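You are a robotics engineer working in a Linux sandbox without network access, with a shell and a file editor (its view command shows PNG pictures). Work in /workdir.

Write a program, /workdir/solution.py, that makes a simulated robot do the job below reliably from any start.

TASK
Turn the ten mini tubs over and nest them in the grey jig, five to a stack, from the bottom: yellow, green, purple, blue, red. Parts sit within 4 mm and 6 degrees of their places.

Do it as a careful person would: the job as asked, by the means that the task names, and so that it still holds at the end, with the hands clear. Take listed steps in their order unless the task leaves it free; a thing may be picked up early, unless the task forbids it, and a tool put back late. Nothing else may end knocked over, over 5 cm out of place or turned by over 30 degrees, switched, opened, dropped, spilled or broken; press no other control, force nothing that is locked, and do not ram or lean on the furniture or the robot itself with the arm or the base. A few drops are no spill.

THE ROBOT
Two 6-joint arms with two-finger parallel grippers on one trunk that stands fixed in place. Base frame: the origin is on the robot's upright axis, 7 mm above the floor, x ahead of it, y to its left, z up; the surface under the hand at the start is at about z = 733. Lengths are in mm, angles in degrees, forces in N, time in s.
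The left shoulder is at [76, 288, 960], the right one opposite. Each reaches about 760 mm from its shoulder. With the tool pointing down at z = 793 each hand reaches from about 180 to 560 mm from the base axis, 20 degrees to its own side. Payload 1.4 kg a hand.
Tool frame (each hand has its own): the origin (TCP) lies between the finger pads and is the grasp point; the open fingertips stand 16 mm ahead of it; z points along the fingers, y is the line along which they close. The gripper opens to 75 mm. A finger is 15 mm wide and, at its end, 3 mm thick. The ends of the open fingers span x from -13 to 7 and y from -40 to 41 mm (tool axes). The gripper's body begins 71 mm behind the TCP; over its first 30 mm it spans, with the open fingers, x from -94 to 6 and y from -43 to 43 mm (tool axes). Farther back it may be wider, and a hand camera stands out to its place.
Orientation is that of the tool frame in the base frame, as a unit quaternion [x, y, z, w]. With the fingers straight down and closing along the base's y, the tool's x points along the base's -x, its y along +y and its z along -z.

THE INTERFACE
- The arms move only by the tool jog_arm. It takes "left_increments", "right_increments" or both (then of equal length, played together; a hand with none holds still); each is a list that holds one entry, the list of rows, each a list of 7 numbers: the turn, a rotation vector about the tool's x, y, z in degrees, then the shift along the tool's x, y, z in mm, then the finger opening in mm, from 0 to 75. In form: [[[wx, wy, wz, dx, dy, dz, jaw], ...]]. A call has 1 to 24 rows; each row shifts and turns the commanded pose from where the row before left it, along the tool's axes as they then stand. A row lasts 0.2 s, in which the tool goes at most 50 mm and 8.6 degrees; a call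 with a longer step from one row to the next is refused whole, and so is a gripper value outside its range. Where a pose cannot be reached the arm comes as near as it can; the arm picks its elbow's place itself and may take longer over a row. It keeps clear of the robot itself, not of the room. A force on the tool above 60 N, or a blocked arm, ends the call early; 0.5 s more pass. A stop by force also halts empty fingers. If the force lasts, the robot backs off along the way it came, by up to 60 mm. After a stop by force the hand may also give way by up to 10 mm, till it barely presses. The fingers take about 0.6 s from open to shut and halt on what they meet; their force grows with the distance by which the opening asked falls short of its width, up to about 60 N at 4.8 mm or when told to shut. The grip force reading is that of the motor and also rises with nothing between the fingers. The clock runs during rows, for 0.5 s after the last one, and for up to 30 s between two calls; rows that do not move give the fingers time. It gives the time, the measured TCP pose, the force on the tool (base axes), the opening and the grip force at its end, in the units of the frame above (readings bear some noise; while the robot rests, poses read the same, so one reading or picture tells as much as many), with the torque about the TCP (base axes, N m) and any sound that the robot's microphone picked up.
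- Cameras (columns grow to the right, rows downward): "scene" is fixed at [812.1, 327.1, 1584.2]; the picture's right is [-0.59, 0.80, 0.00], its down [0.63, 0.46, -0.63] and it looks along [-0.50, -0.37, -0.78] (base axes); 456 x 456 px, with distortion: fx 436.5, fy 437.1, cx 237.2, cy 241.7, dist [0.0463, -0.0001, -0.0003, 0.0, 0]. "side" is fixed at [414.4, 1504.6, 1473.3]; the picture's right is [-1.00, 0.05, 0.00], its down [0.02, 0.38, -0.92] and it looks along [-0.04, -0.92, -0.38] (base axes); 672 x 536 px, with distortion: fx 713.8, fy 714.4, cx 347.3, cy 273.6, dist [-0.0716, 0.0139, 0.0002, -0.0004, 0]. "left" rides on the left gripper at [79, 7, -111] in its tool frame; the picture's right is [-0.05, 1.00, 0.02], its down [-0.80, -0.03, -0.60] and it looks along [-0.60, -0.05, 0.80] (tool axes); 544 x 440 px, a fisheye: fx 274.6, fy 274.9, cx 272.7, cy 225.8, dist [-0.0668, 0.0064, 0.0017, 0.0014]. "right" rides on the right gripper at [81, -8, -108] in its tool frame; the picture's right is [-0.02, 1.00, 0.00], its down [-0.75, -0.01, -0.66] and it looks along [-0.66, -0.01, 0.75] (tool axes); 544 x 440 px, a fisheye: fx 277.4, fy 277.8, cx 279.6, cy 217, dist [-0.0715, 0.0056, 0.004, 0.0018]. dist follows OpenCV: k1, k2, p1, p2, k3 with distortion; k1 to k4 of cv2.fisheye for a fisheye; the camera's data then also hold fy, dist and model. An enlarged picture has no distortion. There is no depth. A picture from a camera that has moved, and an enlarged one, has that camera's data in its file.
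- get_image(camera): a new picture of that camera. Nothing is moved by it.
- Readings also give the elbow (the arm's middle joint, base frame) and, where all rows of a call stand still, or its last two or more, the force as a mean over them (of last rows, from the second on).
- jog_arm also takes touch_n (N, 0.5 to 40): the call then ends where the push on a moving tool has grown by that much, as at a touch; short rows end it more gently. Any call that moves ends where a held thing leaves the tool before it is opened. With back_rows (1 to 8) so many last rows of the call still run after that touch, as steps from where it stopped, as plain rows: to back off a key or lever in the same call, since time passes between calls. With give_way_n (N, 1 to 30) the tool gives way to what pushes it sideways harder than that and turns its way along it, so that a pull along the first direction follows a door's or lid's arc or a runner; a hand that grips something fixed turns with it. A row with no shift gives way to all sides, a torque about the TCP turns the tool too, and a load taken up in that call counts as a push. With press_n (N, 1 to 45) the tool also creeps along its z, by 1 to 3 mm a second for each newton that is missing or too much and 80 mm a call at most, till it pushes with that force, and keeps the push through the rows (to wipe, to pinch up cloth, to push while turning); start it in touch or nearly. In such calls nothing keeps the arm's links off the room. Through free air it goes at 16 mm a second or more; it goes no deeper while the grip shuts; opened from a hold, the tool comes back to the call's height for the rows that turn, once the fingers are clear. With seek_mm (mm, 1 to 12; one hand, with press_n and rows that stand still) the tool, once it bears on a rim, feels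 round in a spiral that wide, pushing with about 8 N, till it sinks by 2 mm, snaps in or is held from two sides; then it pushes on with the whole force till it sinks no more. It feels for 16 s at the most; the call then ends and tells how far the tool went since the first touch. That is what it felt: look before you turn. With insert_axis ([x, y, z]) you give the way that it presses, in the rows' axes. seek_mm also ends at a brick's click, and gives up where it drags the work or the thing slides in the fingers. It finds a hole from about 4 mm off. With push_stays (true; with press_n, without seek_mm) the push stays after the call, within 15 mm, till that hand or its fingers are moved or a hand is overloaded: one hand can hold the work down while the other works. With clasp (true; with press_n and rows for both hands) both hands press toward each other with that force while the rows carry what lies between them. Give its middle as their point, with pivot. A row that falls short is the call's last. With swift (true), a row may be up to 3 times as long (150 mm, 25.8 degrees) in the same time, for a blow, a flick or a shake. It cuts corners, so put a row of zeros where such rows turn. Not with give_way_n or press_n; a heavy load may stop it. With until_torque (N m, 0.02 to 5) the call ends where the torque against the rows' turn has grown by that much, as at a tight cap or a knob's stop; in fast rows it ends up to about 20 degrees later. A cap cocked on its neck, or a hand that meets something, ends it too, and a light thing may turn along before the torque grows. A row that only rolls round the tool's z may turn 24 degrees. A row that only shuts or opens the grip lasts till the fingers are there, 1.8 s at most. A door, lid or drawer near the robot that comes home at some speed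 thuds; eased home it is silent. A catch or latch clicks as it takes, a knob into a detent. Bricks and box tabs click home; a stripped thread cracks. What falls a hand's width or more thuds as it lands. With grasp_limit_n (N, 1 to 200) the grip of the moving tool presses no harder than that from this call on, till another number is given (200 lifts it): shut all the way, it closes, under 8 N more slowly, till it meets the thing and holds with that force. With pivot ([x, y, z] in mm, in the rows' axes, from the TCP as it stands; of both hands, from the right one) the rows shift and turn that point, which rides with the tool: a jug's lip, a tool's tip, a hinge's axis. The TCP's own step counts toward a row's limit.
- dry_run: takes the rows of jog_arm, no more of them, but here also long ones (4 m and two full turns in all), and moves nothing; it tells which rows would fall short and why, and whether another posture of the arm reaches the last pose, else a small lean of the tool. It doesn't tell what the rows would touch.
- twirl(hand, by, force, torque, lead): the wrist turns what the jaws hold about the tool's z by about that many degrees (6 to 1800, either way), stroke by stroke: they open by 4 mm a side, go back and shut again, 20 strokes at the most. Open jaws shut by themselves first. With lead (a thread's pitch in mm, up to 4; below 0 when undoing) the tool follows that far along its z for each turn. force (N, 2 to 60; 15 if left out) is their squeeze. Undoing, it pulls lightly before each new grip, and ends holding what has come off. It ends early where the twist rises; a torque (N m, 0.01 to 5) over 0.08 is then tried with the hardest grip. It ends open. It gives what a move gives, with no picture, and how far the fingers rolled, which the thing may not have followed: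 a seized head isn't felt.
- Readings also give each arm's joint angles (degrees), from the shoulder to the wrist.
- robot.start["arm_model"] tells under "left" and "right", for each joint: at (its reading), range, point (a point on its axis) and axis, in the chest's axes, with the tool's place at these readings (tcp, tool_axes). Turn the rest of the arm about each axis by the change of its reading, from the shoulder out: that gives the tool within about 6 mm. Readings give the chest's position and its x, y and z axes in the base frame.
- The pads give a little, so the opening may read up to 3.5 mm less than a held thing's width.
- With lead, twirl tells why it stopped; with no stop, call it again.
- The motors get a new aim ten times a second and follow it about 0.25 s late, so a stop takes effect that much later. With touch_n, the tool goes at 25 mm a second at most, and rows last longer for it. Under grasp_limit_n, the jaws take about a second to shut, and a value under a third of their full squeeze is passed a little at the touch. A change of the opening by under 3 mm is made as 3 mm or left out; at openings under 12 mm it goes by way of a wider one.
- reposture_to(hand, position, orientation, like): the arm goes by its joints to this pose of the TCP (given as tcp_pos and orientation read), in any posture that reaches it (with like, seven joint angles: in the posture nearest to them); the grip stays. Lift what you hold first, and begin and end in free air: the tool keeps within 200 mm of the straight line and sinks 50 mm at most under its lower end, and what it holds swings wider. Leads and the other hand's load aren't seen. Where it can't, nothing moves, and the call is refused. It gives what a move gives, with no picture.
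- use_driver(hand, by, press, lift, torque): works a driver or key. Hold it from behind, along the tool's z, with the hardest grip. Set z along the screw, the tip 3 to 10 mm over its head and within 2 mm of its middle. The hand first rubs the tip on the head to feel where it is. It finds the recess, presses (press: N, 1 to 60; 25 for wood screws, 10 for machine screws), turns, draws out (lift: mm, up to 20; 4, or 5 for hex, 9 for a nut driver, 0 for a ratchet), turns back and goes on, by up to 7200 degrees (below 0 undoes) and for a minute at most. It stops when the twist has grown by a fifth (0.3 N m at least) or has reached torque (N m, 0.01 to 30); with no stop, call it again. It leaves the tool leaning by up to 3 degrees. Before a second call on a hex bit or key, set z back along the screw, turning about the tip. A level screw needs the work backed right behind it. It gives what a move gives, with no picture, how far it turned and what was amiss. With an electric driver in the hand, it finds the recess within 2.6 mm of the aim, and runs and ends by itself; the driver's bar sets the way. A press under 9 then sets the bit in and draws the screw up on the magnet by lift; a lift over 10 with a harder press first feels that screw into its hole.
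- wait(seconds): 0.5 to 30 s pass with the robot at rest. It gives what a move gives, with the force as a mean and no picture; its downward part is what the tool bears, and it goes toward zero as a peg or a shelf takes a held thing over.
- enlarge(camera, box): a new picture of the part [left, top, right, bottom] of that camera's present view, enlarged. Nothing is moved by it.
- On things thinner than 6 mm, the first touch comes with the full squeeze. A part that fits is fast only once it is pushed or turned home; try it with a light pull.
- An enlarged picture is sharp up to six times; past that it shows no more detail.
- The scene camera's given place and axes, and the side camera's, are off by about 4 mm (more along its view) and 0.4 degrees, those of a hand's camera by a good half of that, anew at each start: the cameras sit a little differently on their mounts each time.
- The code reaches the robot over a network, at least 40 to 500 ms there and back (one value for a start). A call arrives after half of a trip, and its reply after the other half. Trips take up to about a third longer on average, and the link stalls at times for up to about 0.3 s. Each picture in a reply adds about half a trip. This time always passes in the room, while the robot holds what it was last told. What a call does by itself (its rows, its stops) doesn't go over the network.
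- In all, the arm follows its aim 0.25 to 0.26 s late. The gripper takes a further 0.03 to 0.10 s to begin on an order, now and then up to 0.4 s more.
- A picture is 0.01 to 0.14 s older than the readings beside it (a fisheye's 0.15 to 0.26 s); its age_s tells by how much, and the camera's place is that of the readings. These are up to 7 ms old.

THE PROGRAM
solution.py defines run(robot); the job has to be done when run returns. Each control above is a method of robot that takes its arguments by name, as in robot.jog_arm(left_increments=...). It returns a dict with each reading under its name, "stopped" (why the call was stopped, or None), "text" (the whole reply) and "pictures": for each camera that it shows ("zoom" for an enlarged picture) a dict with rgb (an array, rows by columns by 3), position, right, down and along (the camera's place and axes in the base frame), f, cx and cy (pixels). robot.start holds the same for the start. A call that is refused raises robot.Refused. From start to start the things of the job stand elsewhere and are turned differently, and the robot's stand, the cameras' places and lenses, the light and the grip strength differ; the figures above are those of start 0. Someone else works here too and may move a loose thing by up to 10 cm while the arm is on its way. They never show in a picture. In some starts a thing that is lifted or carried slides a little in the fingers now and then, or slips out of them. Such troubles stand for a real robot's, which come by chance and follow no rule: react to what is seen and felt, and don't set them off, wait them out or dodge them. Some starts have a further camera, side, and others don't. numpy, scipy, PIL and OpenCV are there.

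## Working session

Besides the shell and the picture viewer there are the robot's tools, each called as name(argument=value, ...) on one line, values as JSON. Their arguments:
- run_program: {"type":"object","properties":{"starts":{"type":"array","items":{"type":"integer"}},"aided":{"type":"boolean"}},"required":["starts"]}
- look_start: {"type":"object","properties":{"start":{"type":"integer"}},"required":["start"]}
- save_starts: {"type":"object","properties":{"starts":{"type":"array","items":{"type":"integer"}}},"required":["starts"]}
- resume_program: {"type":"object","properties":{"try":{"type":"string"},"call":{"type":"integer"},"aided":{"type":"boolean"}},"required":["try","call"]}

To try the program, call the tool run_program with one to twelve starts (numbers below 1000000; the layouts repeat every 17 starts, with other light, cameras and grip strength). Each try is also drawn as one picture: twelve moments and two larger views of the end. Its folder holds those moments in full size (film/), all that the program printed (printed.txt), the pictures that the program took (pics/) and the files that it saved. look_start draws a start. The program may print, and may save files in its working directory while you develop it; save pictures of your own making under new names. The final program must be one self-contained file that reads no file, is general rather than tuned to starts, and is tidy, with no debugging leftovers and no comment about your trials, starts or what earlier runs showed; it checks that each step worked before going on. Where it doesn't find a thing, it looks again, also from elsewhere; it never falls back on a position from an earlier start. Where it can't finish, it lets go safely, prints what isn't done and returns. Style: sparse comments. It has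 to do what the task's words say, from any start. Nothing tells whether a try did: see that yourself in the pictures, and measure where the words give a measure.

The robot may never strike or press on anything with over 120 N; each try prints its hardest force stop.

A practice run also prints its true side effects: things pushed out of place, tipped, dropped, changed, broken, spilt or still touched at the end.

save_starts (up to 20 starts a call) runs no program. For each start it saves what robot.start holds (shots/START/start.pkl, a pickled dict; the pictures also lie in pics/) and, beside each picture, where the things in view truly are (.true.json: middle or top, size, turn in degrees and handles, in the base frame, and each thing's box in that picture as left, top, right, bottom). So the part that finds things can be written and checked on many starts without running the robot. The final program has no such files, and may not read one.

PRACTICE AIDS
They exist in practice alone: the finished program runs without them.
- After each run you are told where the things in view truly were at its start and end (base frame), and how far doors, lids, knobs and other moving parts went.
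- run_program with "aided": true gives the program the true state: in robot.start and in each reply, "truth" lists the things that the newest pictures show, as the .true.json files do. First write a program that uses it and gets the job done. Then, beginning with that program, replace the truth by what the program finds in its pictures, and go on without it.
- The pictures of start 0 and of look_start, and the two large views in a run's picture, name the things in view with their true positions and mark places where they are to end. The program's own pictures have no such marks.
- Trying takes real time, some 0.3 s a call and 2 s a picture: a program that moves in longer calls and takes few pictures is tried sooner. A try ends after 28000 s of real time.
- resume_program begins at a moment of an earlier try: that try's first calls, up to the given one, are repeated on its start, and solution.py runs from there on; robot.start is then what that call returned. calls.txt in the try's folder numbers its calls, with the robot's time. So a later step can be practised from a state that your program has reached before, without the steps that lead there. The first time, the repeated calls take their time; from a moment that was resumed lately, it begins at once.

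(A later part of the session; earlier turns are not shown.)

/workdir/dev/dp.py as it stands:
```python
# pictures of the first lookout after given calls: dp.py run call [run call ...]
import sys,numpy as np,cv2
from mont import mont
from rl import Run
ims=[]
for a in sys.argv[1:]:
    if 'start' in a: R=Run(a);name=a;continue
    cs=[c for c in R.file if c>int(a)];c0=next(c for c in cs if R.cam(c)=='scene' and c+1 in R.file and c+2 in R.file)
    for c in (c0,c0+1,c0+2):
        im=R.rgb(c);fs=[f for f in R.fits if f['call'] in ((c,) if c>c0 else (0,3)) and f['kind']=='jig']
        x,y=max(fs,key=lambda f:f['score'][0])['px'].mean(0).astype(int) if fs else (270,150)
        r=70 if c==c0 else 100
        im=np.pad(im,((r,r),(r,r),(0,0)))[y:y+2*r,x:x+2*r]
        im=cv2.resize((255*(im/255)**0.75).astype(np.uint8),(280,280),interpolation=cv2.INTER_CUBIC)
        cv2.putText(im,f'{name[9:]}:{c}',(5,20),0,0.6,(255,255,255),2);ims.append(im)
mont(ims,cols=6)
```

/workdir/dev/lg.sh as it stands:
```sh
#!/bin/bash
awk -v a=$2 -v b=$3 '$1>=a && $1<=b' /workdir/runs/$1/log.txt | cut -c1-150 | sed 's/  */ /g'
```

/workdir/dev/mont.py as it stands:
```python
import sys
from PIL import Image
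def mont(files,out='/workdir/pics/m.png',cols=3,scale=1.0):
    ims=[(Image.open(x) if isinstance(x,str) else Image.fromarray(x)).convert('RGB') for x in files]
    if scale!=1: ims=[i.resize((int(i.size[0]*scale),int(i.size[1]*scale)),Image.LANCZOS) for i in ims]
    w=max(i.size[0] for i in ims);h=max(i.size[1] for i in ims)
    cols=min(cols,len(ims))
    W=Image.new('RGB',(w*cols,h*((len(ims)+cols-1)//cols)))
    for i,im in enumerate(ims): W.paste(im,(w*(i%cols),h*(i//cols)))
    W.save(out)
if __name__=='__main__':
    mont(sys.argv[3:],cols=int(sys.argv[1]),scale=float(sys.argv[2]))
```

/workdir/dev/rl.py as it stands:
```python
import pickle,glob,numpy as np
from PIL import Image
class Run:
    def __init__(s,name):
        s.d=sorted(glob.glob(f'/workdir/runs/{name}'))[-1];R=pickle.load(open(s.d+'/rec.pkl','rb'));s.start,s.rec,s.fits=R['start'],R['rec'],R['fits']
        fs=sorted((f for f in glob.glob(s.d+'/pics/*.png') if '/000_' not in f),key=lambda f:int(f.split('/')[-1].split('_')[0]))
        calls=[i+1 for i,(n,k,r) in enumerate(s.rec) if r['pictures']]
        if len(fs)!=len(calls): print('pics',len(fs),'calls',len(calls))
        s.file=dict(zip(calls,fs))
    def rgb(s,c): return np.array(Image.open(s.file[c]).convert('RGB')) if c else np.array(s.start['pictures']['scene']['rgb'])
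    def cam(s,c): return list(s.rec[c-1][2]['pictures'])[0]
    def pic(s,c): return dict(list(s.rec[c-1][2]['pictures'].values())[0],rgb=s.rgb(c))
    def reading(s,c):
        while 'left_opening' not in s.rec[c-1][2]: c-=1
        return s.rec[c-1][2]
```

```bash
cd /workdir/dev; ./lg.sh 022_start34 130 275 | grep -vE " fit |skew|perch|====="; echo; ./lg.sh 022_start36 162 287 | grep -vE " fit |skew|perch|====="; python3 dp.py 022_start34 132 163 180 210 240 022_start36 164 185 218 233 267
```

```text
130 t324 DROP green rim [449.1 -51.6 939.8][-5.6 -58.7 -162.8]
133 t328 TROUBLE dropped on purpose
141 t340 green 0.507 [404.2 -19.2 769.1][62.4 -6.1 -8.8] rejected
141 t340 green 0.426 [405.5 -36.5 768.4][8.5 105.7 130.7] rejected
146 t362 green 0.519 [399.7 -20.4 772.5][63.0 -5.5 -8.8] rejected
146 t362 green 0.507 [404.2 -19.2 769.1][62.4 -6.1 -8.8] rejected
146 t362 green 0.426 [405.5 -36.5 768.4][8.5 105.7 130.7] rejected
151 t379 green 0.519 [399.7 -20.4 772.5][63.0 -5.5 -8.8] rejected
151 t379 green 0.507 [404.2 -19.2 769.1][62.4 -6.1 -8.8] rejected
151 t379 green 0.426 [405.5 -36.5 768.4][8.5 105.7 130.7] rejected
156 t403 green 0.519 [399.7 -20.4 772.5][63.0 -5.5 -8.8] rejected
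156 t403 green 0.507 [404.2 -19.2 769.1][62.4 -6.1 -8.8] rejected
156 t403 green 0.426 [405.5 -36.5 768.4][8.5 105.7 130.7] rejected
156 t403 green 0.519 [399.7 -20.4 772.5][63.0 -5.5 -8.8] TAKEN
156 t403 plan right 8.926 [-1.5 15.1 47.2][-7.2 154.2 -82.0] [13.8 78.8 28.0] tub [399.7 -20.4 772.5][63.0 -5.5 -8.8]
159 t422 searched 0.391 0.303 [382.3 -33.2 809.2][-50.6 51.5 65.6]
163 t437 TROUBLE a green tub could not be gripped where it lay
171 t449 green 0.78 [397.0 -25.0 780.2][1.0 -1.1 172.6] TAKEN
171 t449 plan right 51.62 [-3.8 -14.6 -13.0][156.1 68.9 -28.0] [40.0 69.3 0.0] tub [397.0 -25.0 780.2][1.0 -1.1 172.6]
178 t494 landed 16 29.51
180 t500 TROUBLE a green tub could not be gripped where it lay
188 t512 green 0.515 [429.1 0.5 768.4][40.3 91.7 116.2] rejected
193 t537 green 0.515 [429.1 0.5 768.4][40.3 91.7 116.2] rejected
198 t563 green 0.515 [429.1 0.5 768.4][40.3 91.7 116.2] rejected
198 t563 green 0.483 [417.0 2.6 774.3][31.5 91.8 115.1] rejected
203 t585 green 0.565 [423.1 5.0 767.9][31.7 91.0 116.1] rejected
203 t585 green 0.549 [417.0 2.7 774.3][31.6 91.7 115.1] rejected
203 t585 green 0.515 [429.1 0.5 768.4][40.3 91.7 116.2] rejected
203 t585 green 0.483 [417.0 2.6 774.3][31.5 91.8 115.1] rejected
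203 t585 green 0.565 [423.1 5.0 767.9][31.7 91.0 116.1] TAKEN
203 t585 plan left -4.653 [8.3 19.7 49.3][100.4 -16.0 -27.5] [-49.0 -63.2 28.0] tub [423.1 5.0 767.9][31.7 91.0 116.1]
206 t614 searched 0.403 0.431 [449.9 -9.2 770.2][40.0 96.1 114.7]
210 t630 TROUBLE a green tub could not be gripped where it lay
218 t642 green 0.471 [434.2 -1.9 781.4][31.3 96.3 115.6] rejected
218 t642 green 0.426 [438.8 -3.8 769.8][40.7 100.7 115.6] rejected
223 t667 green 0.471 [434.2 -1.9 781.4][31.3 96.3 115.6] rejected
223 t667 green 0.426 [438.8 -3.8 769.8][40.7 100.7 115.6] rejected
228 t694 green 0.471 [434.2 -1.9 781.4][31.3 96.3 115.6] rejected
228 t694 green 0.426 [438.8 -3.8 769.8][40.7 100.7 115.6] rejected
233 t718 green 0.508 [441.3 -6.7 774.7][30.6 96.0 115.1] rejected
233 t718 green 0.477 [434.8 -7.3 777.6][29.2 93.2 118.0] rejected
233 t718 green 0.471 [434.2 -1.9 781.4][31.3 96.3 115.6] rejected
233 t718 green 0.426 [438.8 -3.8 769.8][40.7 100.7 115.6] rejected
233 t718 green 0.508 [441.3 -6.7 774.7][30.6 96.0 115.1] TAKEN
233 t718 plan left 0.135 [6.9 21.1 50.6][97.8 -17.9 -25.0] [-46.4 -65.2 28.0] tub [441.3 -6.7 774.7][30.6 96.0 115.1]
236 t748 searched 0.399 0.425 [451.3 -8.3 775.4][28.4 99.1 113.0]
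240 t764 TROUBLE a green tub could not be gripped where it lay
248 t775 green 0.616 [405.8 -22.8 800.4][16.0 47.8 140.1] TAKEN
248 t775 plan left -18.83 [22.8 -39.9 23.3][-166.4 -1.7 14.6] None tub [405.8 -22.8 800.4][16.0 47.8 140.1]
251 t804 plan left -13.13 [35.2 39.6 21.8][162.7 -4.4 -39.1] None tub [427.1 -30.9 802.8][13.6 55.5 140.4]
255 t812 outside [5.9 -5.6 2.0][0.0 0.7 -0.1]
257 t821 gripped 8.3 66.27
258 t821 taken [0.7 1.7 3.7][-3.3 -0.5 0.4]
259 t823 pocket left 1 1.025 [34.9 36.6 20.0][165.7 -3.9 -40.6]
261 t827 top 0 [7.2 -1.2 -4.0][1.0 3.0 0.1]
261 t827 TROUBLE a yellow tub does not sit in its seat
263 t832 put down 3.334 [456.9 124.0 769.9][-6.3 6.3 87.1]
270 t848 landed 0 8.234

162 t434 DROP green rim [609.1 5.1 968.8][-4.5 -25.2 160.4]
163 t436 !! jog_arm ['heard: thud']
165 t438 TROUBLE dropped on purpose
173 t451 green 0.526 [658.8 139.6 759.5][23.4 88.1 130.8] rejected
173 t451 green 0.524 [553.3 -162.6 797.7][1.8 -1.4 -12.1] rejected
173 t451 green 0.499 [653.9 142.5 770.6][28.6 88.3 132.9] rejected
173 t451 green 0.429 [651.1 144.0 774.6][-71.9 -3.4 -35.7] rejected
178 t477 green 0.738 [649.0 151.9 774.7][-67.8 16.1 -20.6] TAKEN
178 t477 green 0.622 [556.2 -166.2 791.3][2.1 -2.4 -11.2] rejected
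178 t477 green 0.524 [553.3 -162.6 797.7][1.8 -1.4 -12.1] rejected
178 t477 green 0.426 [526.3 -152.4 817.4][11.6 -52.0 122.2] rejected
178 t477 plan left 10.5 [-14.1 -15.5 44.0][16.9 108.1 82.2] [-33.9 -72.5 28.0] tub [649.0 151.9 774.7][-67.8 16.1 -20.6]
185 t528 TROUBLE a green tub could not be gripped where it lay
193 t541 green 0.608 [542.4 -173.9 791.4][0.3 4.0 -12.2] TAKEN
193 t541 plan left 12.17 [-45.7 39.2 19.6][-6.0 137.3 -15.6] None tub [542.4 -173.9 791.4][0.3 4.0 -12.2]
199 t577 outside [6.5 -1.1 6.5][-0.7 -0.2 -0.3]
201 t587 gripped 8.2 66.37
202 t587 taken [-1.0 -2.0 3.9][2.1 -5.5 -178.6]
203 t590 pocket left 1 1.087 [43.4 -41.0 19.3][-160.2 -3.5 59.1]
205 t593 top 0 [-0.1 -0.0 2.6][0.7 1.8 0.2]
205 t593 over seat [5.5 -1.8 83.6][0.1 -0.4 0.0]
208 t600 over seat [-1.5 0.2 45.0][0.2 -0.3 -0.2]
212 t610 RESULT 1 [-1.5 1.6 10.5][0.5 -0.5 -0.6]
212 t610 TROUBLE a green tub does not sit in its seat
215 t618 plan left 82.11 [23.5 11.3 -18.0][-111.9 -74.1 35.5] [-61.3 -51.4 0.0] tub [585.1 -52.4 789.9][0.9 0.5 167.1]
218 t628 TROUBLE something holds the left hand back
226 t642 green 0.781 [634.0 79.5 763.9][8.6 102.6 136.8] TAKEN
226 t642 green 0.741 [588.3 -54.3 781.6][-0.8 -1.5 167.7] rejected
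226 t642 green 0.735 [587.0 -54.1 789.4][-0.5 -1.1 168.7] rejected
226 t642 green 0.716 [588.4 -46.0 786.5][0.1 2.1 167.8] rejected
226 t642 green 0.584 [573.9 -38.3 812.7][3.2 -4.1 166.9] rejected
226 t642 green 0.452 [566.7 -9.7 823.5][-4.1 -10.6 -112.2] rejected
226 t642 green 0.432 [596.6 -51.9 798.0][-19.0 -166.2 48.8] rejected
226 t642 green 0.427 [580.7 -44.3 815.2][2.7 42.7 161.6] rejected
226 t642 green 0.427 [592.6 -69.1 791.4][14.7 -56.3 130.0] rejected
226 t642 green 0.42 [573.4 -51.8 817.2][-1.5 46.2 160.6] rejected
226 t642 plan left 9.526 [8.8 16.1 49.5][48.3 -96.8 28.0] [-14.3 -78.7 28.0] tub [634.0 79.5 763.9][8.6 102.6 136.8]
233 t693 TROUBLE a green tub could not be gripped where it lay
241 t707 green 0.525 [626.3 14.8 767.0][10.5 102.0 136.2] rejected
241 t707 green 0.514 [623.0 17.4 773.7][-73.7 7.5 -10.4] rejected
241 t707 green 0.455 [588.2 -55.5 782.2][0.1 -3.7 166.8] rejected
241 t707 green 0.441 [636.9 8.8 763.9][177.8 -18.7 -1.4] rejected
241 t707 green 0.428 [615.0 27.3 777.7][46.8 -20.3 1.9] rejected
246 t732 green 0.591 [588.5 -56.1 781.0][-1.3 -3.4 168.0] rejected
246 t732 green 0.525 [626.3 14.8 767.0][10.5 102.0 136.2] rejected
246 t732 green 0.514 [623.0 17.4 773.7][-73.7 7.5 -10.4] rejected
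246 t732 green 0.483 [626.6 14.3 765.6][11.6 102.0 136.2] rejected
246 t732 green 0.469 [571.6 -34.9 817.7][5.1 4.2 166.0] rejected
246 t732 green 0.455 [588.2 -55.5 782.2][0.1 -3.7 166.8] rejected
246 t732 green 0.452 [621.2 18.7 775.3][14.5 102.4 136.8] rejected
246 t732 green 0.441 [636.9 8.8 763.9][177.8 -18.7 -1.4] rejected
246 t732 green 0.428 [615.0 27.3 777.7][46.8 -20.3 1.9] rejected
246 t732 green 0.422 [630.3 24.9 782.4][46.0 -20.7 2.3] rejected
246 t732 green 0.421 [568.9 -35.2 817.7][124.0 -11.3 56.2] rejected
246 t732 green 0.42 [652.1 4.6 763.7][-178.7 17.2 -10.0] rejected
251 t762 green 0.591 [588.5 -56.1 781.0][-1.3 -3.4 168.0] rejected
251 t762 green 0.525 [626.3 14.8 767.0][10.5 102.0 136.2] rejected
251 t762 green 0.514 [623.0 17.4 773.7][-73.7 7.5 -10.4] rejected
251 t762 green 0.499 [583.2 -54.4 791.9][1.6 0.4 168.1] rejected
251 t762 green 0.483 [626.6 14.3 765.6][11.6 102.0 136.2] rejected
251 t762 green 0.469 [571.6 -34.9 817.7][5.1 4.2 166.0] rejected
251 t762 green 0.455 [588.2 -55.5 782.2][0.1 -3.7 166.8] rejected
251 t762 green 0.452 [621.2 18.7 775.3][14.5 102.4 136.8] rejected
251 t762 green 0.441 [636.9 8.8 763.9][177.8 -18.7 -1.4] rejected
251 t762 green 0.431 [572.9 -49.3 812.9][23.4 -69.3 117.3] rejected
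251 t762 green 0.43 [588.9 -56.6 783.8][-8.6 -31.4 168.7] rejected
251 t762 green 0.428 [615.0 27.3 777.7][46.8 -20.3 1.9] rejected
251 t762 green 0.424 [558.8 -47.9 834.1][31.2 -67.7 93.1] rejected
251 t762 green 0.422 [630.3 24.9 782.4][46.0 -20.7 2.3] rejected
251 t762 green 0.421 [568.9 -35.2 817.7][124.0 -11.3 56.2] rejected
251 t762 green 0.42 [652.1 4.6 763.7][-178.7 17.2 -10.0] rejected
256 t793 green 0.687 [581.4 -47.6 796.9][0.5 -5.0 167.4] TAKEN
256 t793 green 0.638 [636.1 27.3 762.2][14.7 107.4 131.3] rejected
256 t793 green 0.624 [627.1 14.0 765.3][10.9 102.2 136.2] rejected
256 t793 green 0.608 [621.6 21.5 778.3][8.8 110.0 129.1] rejected
256 t793 green 0.525 [626.3 14.8 767.0][10.5 102.0 136.2] rejected
256 t793 green 0.518 [622.3 19.8 791.3][-24.9 -20.2 -106.5] rejected
256 t793 green 0.514 [623.0 17.4 773.7][-73.7 7.5 -10.4] rejected
256 t793 green 0.487 [612.5 35.1 759.3][15.5 98.9 139.1] rejected
256 t793 green 0.483 [626.6 14.3 765.6][11.6 102.0 136.2] rejected
256 t793 green 0.461 [625.9 27.1 776.8][173.4 -31.8 4.9] rejected
256 t793 green 0.452 [620.4 25.0 764.5][-2.5 -0.9 168.2] rejected
256 t793 green 0.452 [621.2 18.7 775.3][14.5 102.4 136.8] rejected
256 t793 green 0.441 [636.9 8.8 763.9][177.8 -18.7 -1.4] rejected
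256 t793 green 0.44 [601.3 49.1 771.8][23.8 96.5 137.3] rejected
256 t793 green 0.431 [640.8 6.2 755.9][18.8 178.7 -5.0] rejected
256 t793 green 0.43 [618.9 27.4 782.2][47.5 -13.6 -3.6] rejected
256 t793 green 0.428 [615.0 27.3 777.7][46.8 -20.3 1.9] rejected
256 t793 green 0.424 [651.4 37.2 769.1][-16.0 -12.8 -51.7] rejected
256 t793 green 0.423 [619.6 33.6 758.8][170.4 -20.5 -7.7] rejected
256 t793 green 0.422 [630.3 24.9 782.4][46.0 -20.7 2.3] rejected
256 t793 green 0.42 [652.1 4.6 763.7][-178.7 17.2 -10.0] rejected
256 t793 plan left -7.2 [45.7 -39.2 19.6][-156.6 -6.8 60.1] None tub [581.4 -47.6 796.9][0.5 -5.0 167.4]
261 t836 outside [-2.0 -2.6 1.6][0.2 -0.5 -0.3]
263 t846 gripped 9.4 66.37
264 t846 taken [-1.4 4.9 9.0][4.9 3.9 -0.1]
265 t849 pocket left 1 3.14 [46.2 -42.7 17.5][-163.1 -5.1 56.3]
267 t852 top 0 [-0.1 8.4 2.7][-4.1 1.0 1.3]
267 t852 TROUBLE a yellow tub does not sit in its seat
269 t857 put down 23.63 [636.7 70.1 770.0][-7.4 -3.0 -145.9]
272 t866 put down 15.3 [636.7 70.1 770.0][-7.4 -3.0 -145.9]
277 t877 landed 16 22.97
281 t883 plan left -11.35 [40.2 -39.5 20.9][-160.2 -5.6 49.0] None tub [582.2 -58.7 770.2][-2.0 -5.9 168.9]
283 t888 searched 0.152 0.152 [577.6 -42.8 752.4][-8.2 -2.2 166.4]
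283 t888 TROUBLE a yellow tub is not where it was seenTraceback (most recent call last):
  File "/workdir/dev/dp.py", line 8, in <module>
    cs=[c for c in R.file if c>int(a)];c0=next(c for c in cs if R.cam(c)=='scene' and c+1 in R.file and c+2 in R.file)
                                          ~~~~^^^^^^^^^^^^^^^^^^^^^^^^^^^^^^^^^^^^^^^^^^^^^^^^^^^^^^^^^^^^^^^^^^^^^^^^
StopIteration
```

View /workdir/pics/m.png

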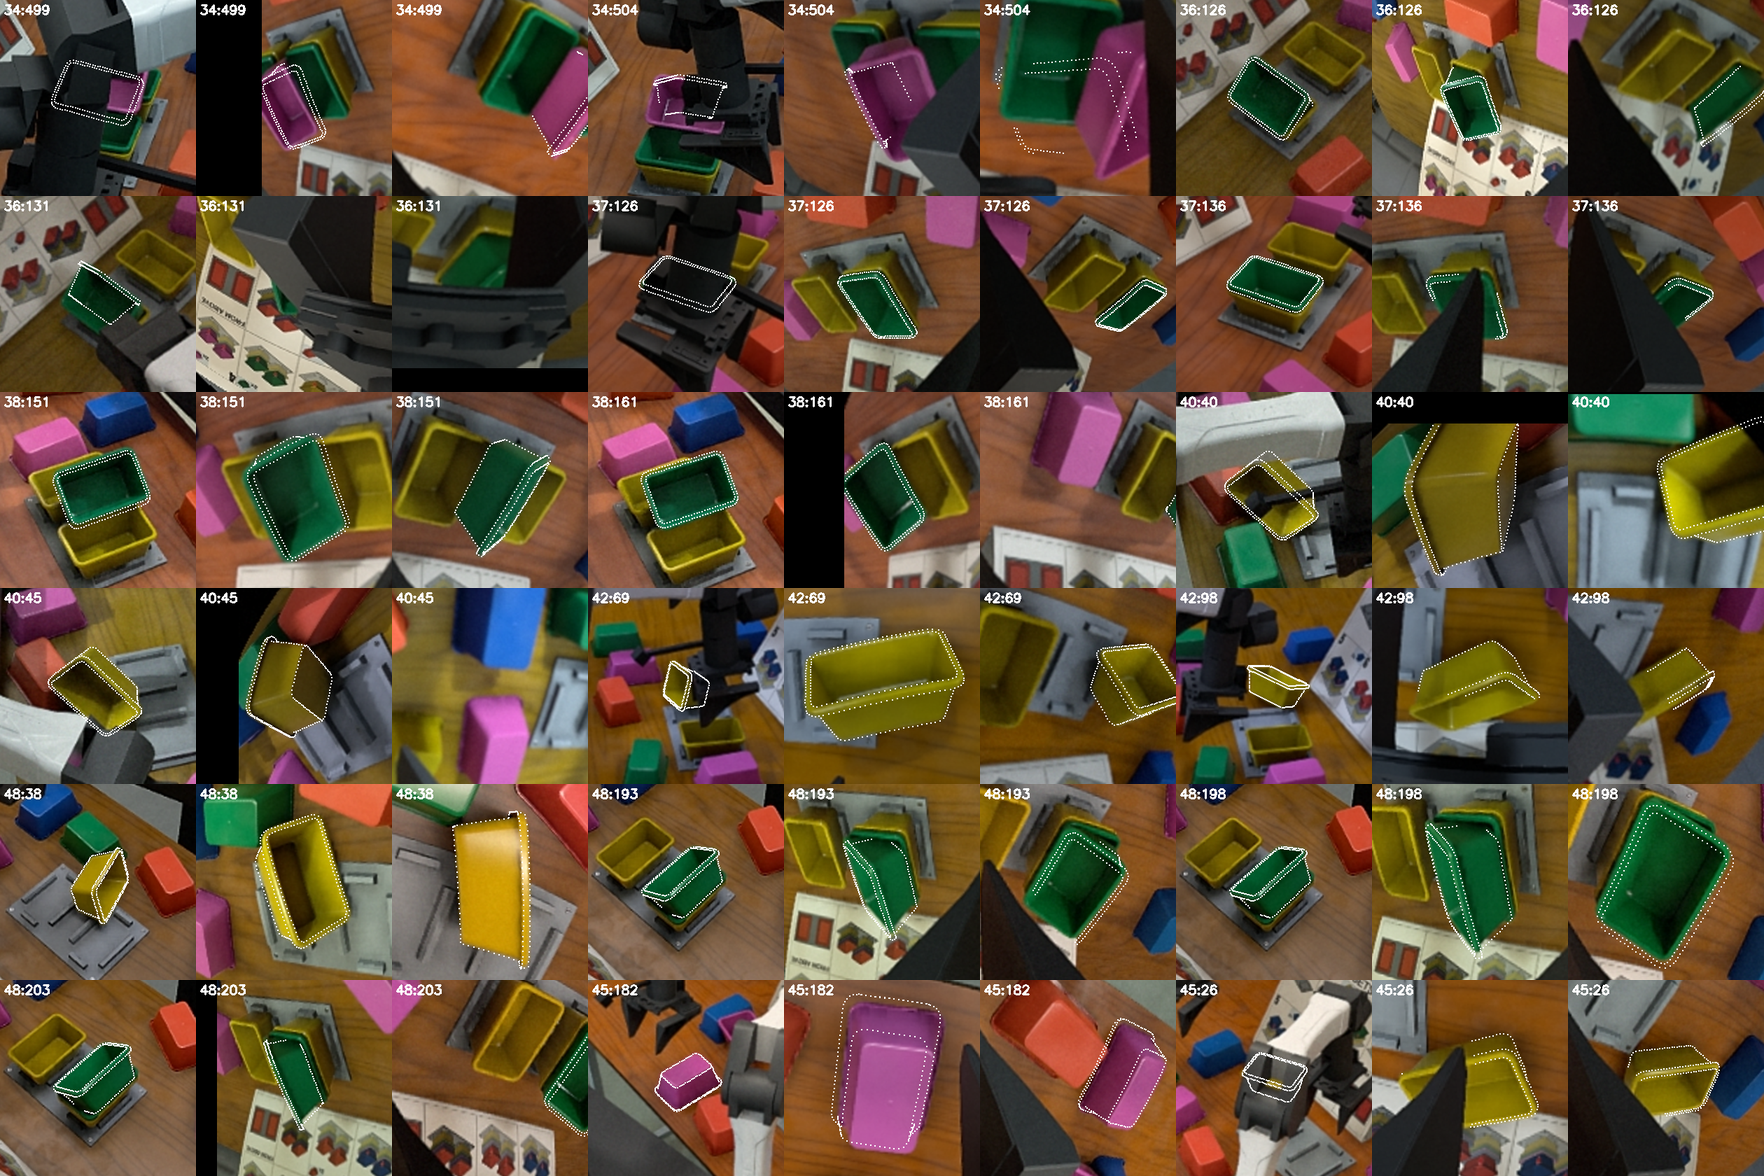

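```bash
cd /workdir/dev; rm -f ../pics/m.png; python3 dp.py 022_start34 132 163 180 210 240 022_start36 164 185 218 233
```

```text
(no output)
```

View /workdir/pics/m.png

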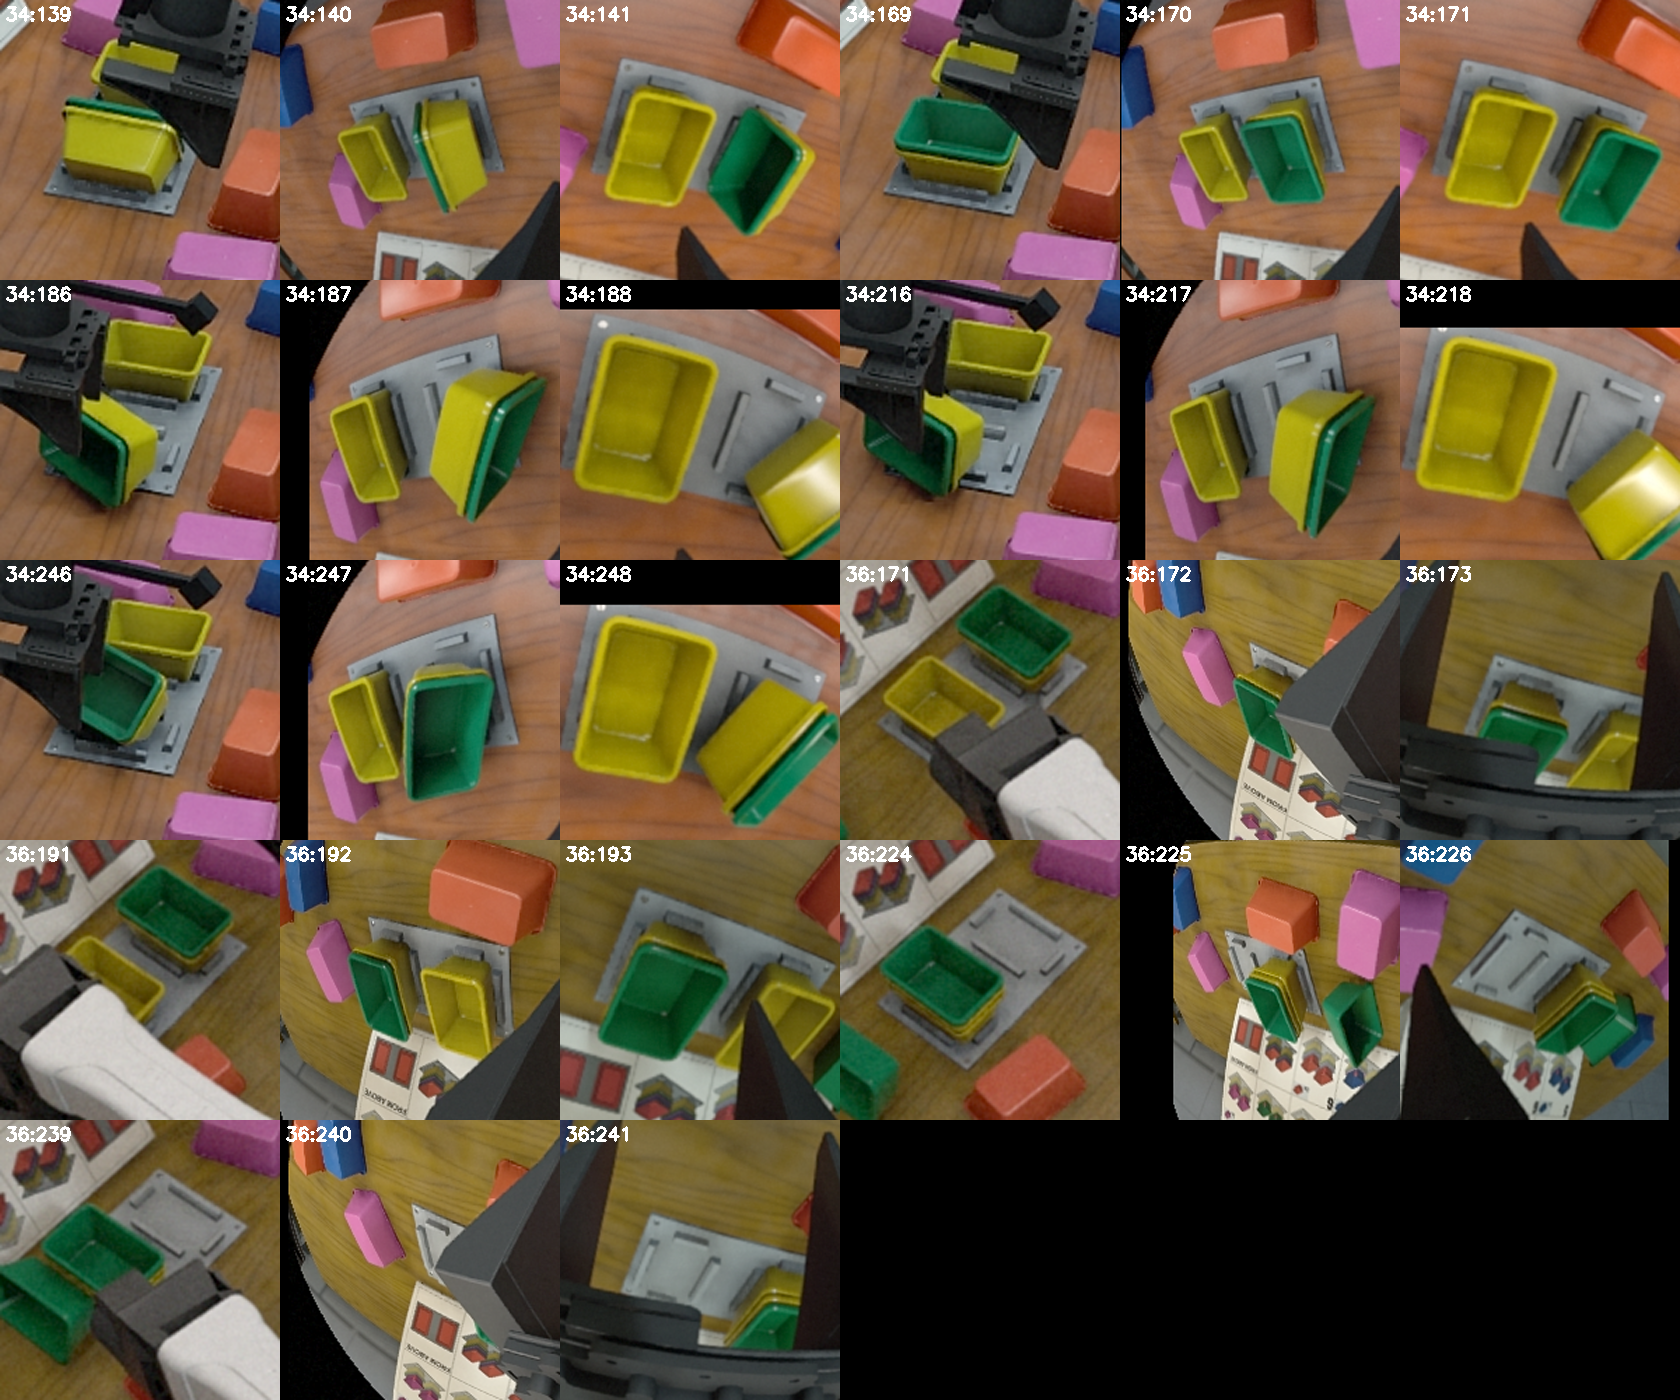

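```bash
cd /workdir/dev; ./lg.sh 022_start34 172 178; ./lg.sh 022_start40 199 319 | grep -vE " fit |skew|perch|=====|rejected"; echo; ./lg.sh 022_start45 268 449 | grep -vE " fit |skew|perch|=====|rejected"; echo;  ./lg.sh 022_start42 332 390 | grep -vE "fit (align|search_jig|sightings)|skew|perch|=====|rejected"; rm -f ../pics/m.png; python3 dp.py 022_start40 201 227 242 259 274 022_start45 270 303 335
```

```text
174 t482 fit spot tub 0.585 0.703 0.973 [-17.8 -18.8 -10.1][-2.2 0.6 1.1]
174 t482 fit deliver jig 0.438 0.612 0.42 [16.6 15.0 -5.3][0.9 1.1 1.2]
174 t482 fit deliver jig 0.445 0.612 0.42 [0.1 0.0 -0.1][0.0 0.0 0.0]
174 t482 fit deliver jig 0.446 0.615 0.42 [16.8 15.0 -5.3][1.0 1.4 1.3]
174 t482 fit deliver jig 0.445 0.611 0.42 [-0.0 0.0 -0.1][-0.1 -0.2 -0.1]
178 t494 landed 16 29.51
199 t445 DROP purple rim [458.1 14.4 994.2][-20.9 122.0 -124.5]
202 t449 TROUBLE dropped on purpose
220 t517 purple 0.715 [416.7 -2.8 849.9][57.9 61.9 113.4] TAKEN
220 t517 plan left 2.032 [54.3 20.1 46.4][105.1 0.3 -53.1] [-73.4 -31.7 28.0] tub [416.7 -2.8 849.9][57.9 61.9 113.4]
227 t564 TROUBLE a purple tub could not be gripped where it lay
235 t575 purple 0.648 [402.0 -7.4 844.3][39.6 56.5 154.1] TAKEN
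235 t575 plan left 0.983 [50.2 12.8 40.2][126.8 -43.6 -37.7] [-52.6 -60.3 28.0] tub [402.0 -7.4 844.3][39.6 56.5 154.1]
242 t622 TROUBLE a purple tub could not be gripped where it lay
250 t634 purple 0.739 [412.2 -24.3 833.8][-41.2 -2.4 -168.5] TAKEN
250 t634 plan right 8.932 [9.1 6.4 -17.1][-121.1 -98.1 44.2] [13.9 -78.8 0.0] tub [412.2 -24.3 833.8][-41.2 -2.4 -168.5]
253 t671 searched 0.388 0.412 [413.5 -28.3 817.1][-45.2 -3.0 -168.4]
257 t684 landed 16 22.86
259 t690 TROUBLE a purple tub could not be gripped where it lay
267 t703 purple 0.745 [489.3 -189.7 775.0][73.1 -10.8 -13.3] TAKEN
267 t703 plan right 0.146 [-4.0 22.0 53.6][53.8 109.8 -56.0] [22.3 76.8 28.0] tub [489.3 -189.7 775.0][73.1 -10.8 -13.3]
274 t747 TROUBLE a purple tub could not be gripped where it lay
281 t756 purple 0.756 [503.3 -149.1 768.0][0.2 -1.2 173.5] TAKEN
281 t756 plan right -32.42 [22.8 43.4 25.5][166.4 -1.7 -14.6] None tub [503.3 -149.1 768.0][0.2 -1.2 173.5]
286 t795 outside [5.3 0.2 -0.0][0.2 1.0 0.2]
288 t801 gripped 6.4 70.82
289 t801 taken [-3.1 -3.2 -1.2][-1.1 -0.1 0.1]
290 t803 pocket right -1 0 [26.0 46.0 27.6][167.5 -1.6 -14.9]
292 t807 slid [-1.6 -4.7 -4.5][-2.9 -1.2 0.7]
292 t807 top 1 [-8.9 0.3 4.0][2.2 -4.3 -0.8]
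292 t807 TROUBLE a green tub does not sit in its seat
294 t812 put down 9.544 [277.7 -68.8 765.2][-0.5 -1.3 -96.5]
303 t828 landed -16 -8.453
307 t834 plan right -12.25 [40.2 42.8 23.1][160.2 -5.6 -49.0] None tub [438.1 -18.7 787.1][-6.0 -4.0 -169.4]
309 t839 searched 0.108 0.457 [470.3 -47.7 775.2][57.7 -6.3 -12.1]
309 t839 plan right 0.441 [4.2 -15.1 48.1][-121.3 -56.7 -3.9] [17.7 78.0 28.0] tub [470.3 -47.7 775.2][-8.8 -81.5 147.1]
315 t858 TROUBLE a green tub could not be gripped where it lay

268 t614 DROP blue base [505.3 25.6 1014.1][-8.4 135.3 -101.4]
269 t615 !! jog_arm ['heard: thud']
271 t617 TROUBLE dropped on purpose
294 t699 blue 0.57 [488.7 9.3 856.1][-0.3 -65.4 -134.7] TAKEN
294 t699 plan right 5.006 [47.0 11.2 36.4][123.1 -7.6 -50.8] [22.7 -76.7 28.0] tub [488.7 9.3 856.1][-0.3 -65.4 -134.7]
297 t710 searched 0.333 0.376 [504.7 14.5 859.0][-11.5 -80.4 -142.4]
297 t710 plan right 6.859 [48.8 13.6 37.3][106.0 3.6 -66.3] [1.5 -80.0 28.0] tub [504.7 14.5 859.0][-11.5 -80.4 -142.4]
299 t715 searched 0.366 0.383 [510.9 11.7 867.5][-5.5 -87.5 -151.3]
303 t728 TROUBLE a blue tub could not be gripped where it lay
326 t813 blue 0.568 [488.4 9.4 855.5][-0.6 -65.3 -134.6] TAKEN
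326 t813 plan right -1.599 [46.8 11.3 36.4][123.1 -7.7 -51.0] [22.4 -76.8 28.0] tub [488.4 9.4 855.5][-0.6 -65.3 -134.6]
329 t823 searched 0.406 0.36 [504.1 14.4 860.0][-13.8 -78.9 -139.9]
329 t823 plan right 6.28 [49.8 11.3 35.5][104.4 -13.6 -81.7] [2.1 -80.0 28.0] tub [489.6 2.5 879.0][-18.7 -73.7 -132.2]
331 t828 searched 0.389 0.405 [498.4 -0.3 890.1][-11.4 -75.0 -140.8]
335 t843 TROUBLE a blue tub could not be gripped where it lay
358 t924 blue 0.575 [488.8 10.3 854.6][-0.3 -65.4 -134.7] TAKEN
358 t924 plan right 2.303 [48.4 10.5 35.2][120.0 -10.9 -58.3] [22.6 -76.7 28.0] tub [488.8 10.3 854.6][-0.3 -65.4 -134.7]
361 t934 searched 0.336 0.353 [507.7 13.3 862.3][-18.4 -71.9 -135.9]
361 t934 TROUBLE a blue tub is not where it was seen
384 t1007 blue 0.563 [488.6 10.0 854.8][-0.7 -65.2 -134.3] TAKEN
384 t1007 plan right 0.709 [48.7 10.4 35.2][120.1 -11.5 -58.6] [22.6 -76.8 28.0] tub [488.6 10.0 854.8][-0.7 -65.2 -134.3]
387 t1017 searched 0.349 0.331 [507.8 13.2 861.7][-18.7 -72.3 -136.0]
387 t1017 TROUBLE a blue tub is not where it was seen
410 t1091 blue 0.576 [489.1 10.3 854.6][-0.4 -65.4 -134.6] TAKEN
410 t1091 plan left 1.892 [44.4 0.5 43.4][159.3 -54.0 -41.5] [22.6 -76.7 28.0] tub [489.1 10.3 854.6][-0.4 -65.4 -134.6]
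413 t1101 searched 0.183 0.183 [502.8 -12.8 820.9][-16.8 -67.4 -127.5]
413 t1101 TROUBLE a blue tub is not where it was seen
436 t1180 blue 0.572 [489.5 10.8 854.1][-0.3 -65.3 -134.9] TAKEN
436 t1180 plan right -0.478 [47.0 11.2 36.3][123.2 -7.2 -50.7] [22.6 -76.8 28.0] tub [489.5 10.8 854.1][-0.3 -65.3 -134.9]
439 t1190 searched 0.396 0.39 [506.4 17.2 855.3][-12.0 -80.9 -142.2]
439 t1190 plan right -0.137 [50.5 10.0 33.9][77.2 -48.9 -55.3] [1.9 -80.0 28.0] tub [490.1 3.9 877.2][-18.7 -74.1 -132.5]
441 t1195 searched 0.408 0.416 [493.8 11.8 865.1][-32.8 -77.3 -124.2]
445 t1211 TROUBLE a blue tub could not be gripped where it lay

332 t732 DROP blue base [610.8 359.8 913.6][-4.6 177.0 7.8]
333 t733 !! jog_arm ['heard: thud']
335 t734 TROUBLE dropped on purpose
342 t744 blue 0.722 [628.0 394.9 753.9][12.5 -179.3 -1.2] TAKEN
342 t744 plan left -19.58 [3.9 0.0 -18.3][0.0 -34.0 0.0] None tub [628.0 394.9 753.9][12.5 -179.3 -1.2]
345 t773 fit spot tub 0.744 0.904 0.791 [0.4 -21.5 -22.7][-4.2 -3.1 4.4]
347 t776 fit take tub 0.638 0.701 1 [-1.1 -7.7 -2.7][-0.2 0.9 0.1]
347 t776 TROUBLE a blue tub is not where it was expected
355 t788 blue 0.798 [634.5 394.6 755.2][-179.3 -11.3 -0.3] TAKEN
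355 t788 plan left -16.75 [-3.9 0.0 -18.3][52.6 -0.0 172.1] None tub [634.5 394.6 755.2][-179.3 -11.3 -0.3]
358 t824 fit spot tub 0.75 0.919 0.752 [-7.5 20.1 -17.9][4.3 2.3 3.9]
360 t827 fit take tub 0.649 0.723 1 [2.9 7.2 -6.9][0.7 0.3 -0.3]
360 t827 TROUBLE a blue tub is not where it was expected
368 t838 blue 0.654 [631.6 395.1 756.5][-11.5 178.2 1.4] TAKEN
368 t838 plan left -6.881 [29.9 -4.5 -39.8][0.1 -40.5 -1.8] [-75.2 -27.4 0.0] tub [631.6 395.1 756.5][-11.5 178.2 1.4]
371 t874 fit spot tub 0.735 0.879 0.752 [2.5 -19.7 -20.1][-4.6 -1.1 3.2]
375 t882 landed 0 7.761
377 t888 TROUBLE a blue tub could not be gripped where it lay
385 t898 blue 0.824 [617.3 391.7 762.6][-178.5 -18.7 -2.2] TAKEN
385 t898 plan left -30.68 [-2.3 0.0 -19.3][42.0 -0.0 175.0] None tub [617.3 391.7 762.6][-178.5 -18.7 -2.2]
388 t925 fit spot tub 0.763 0.913 0.809 [-5.9 22.2 -9.7][3.8 1.4 5.8]
```

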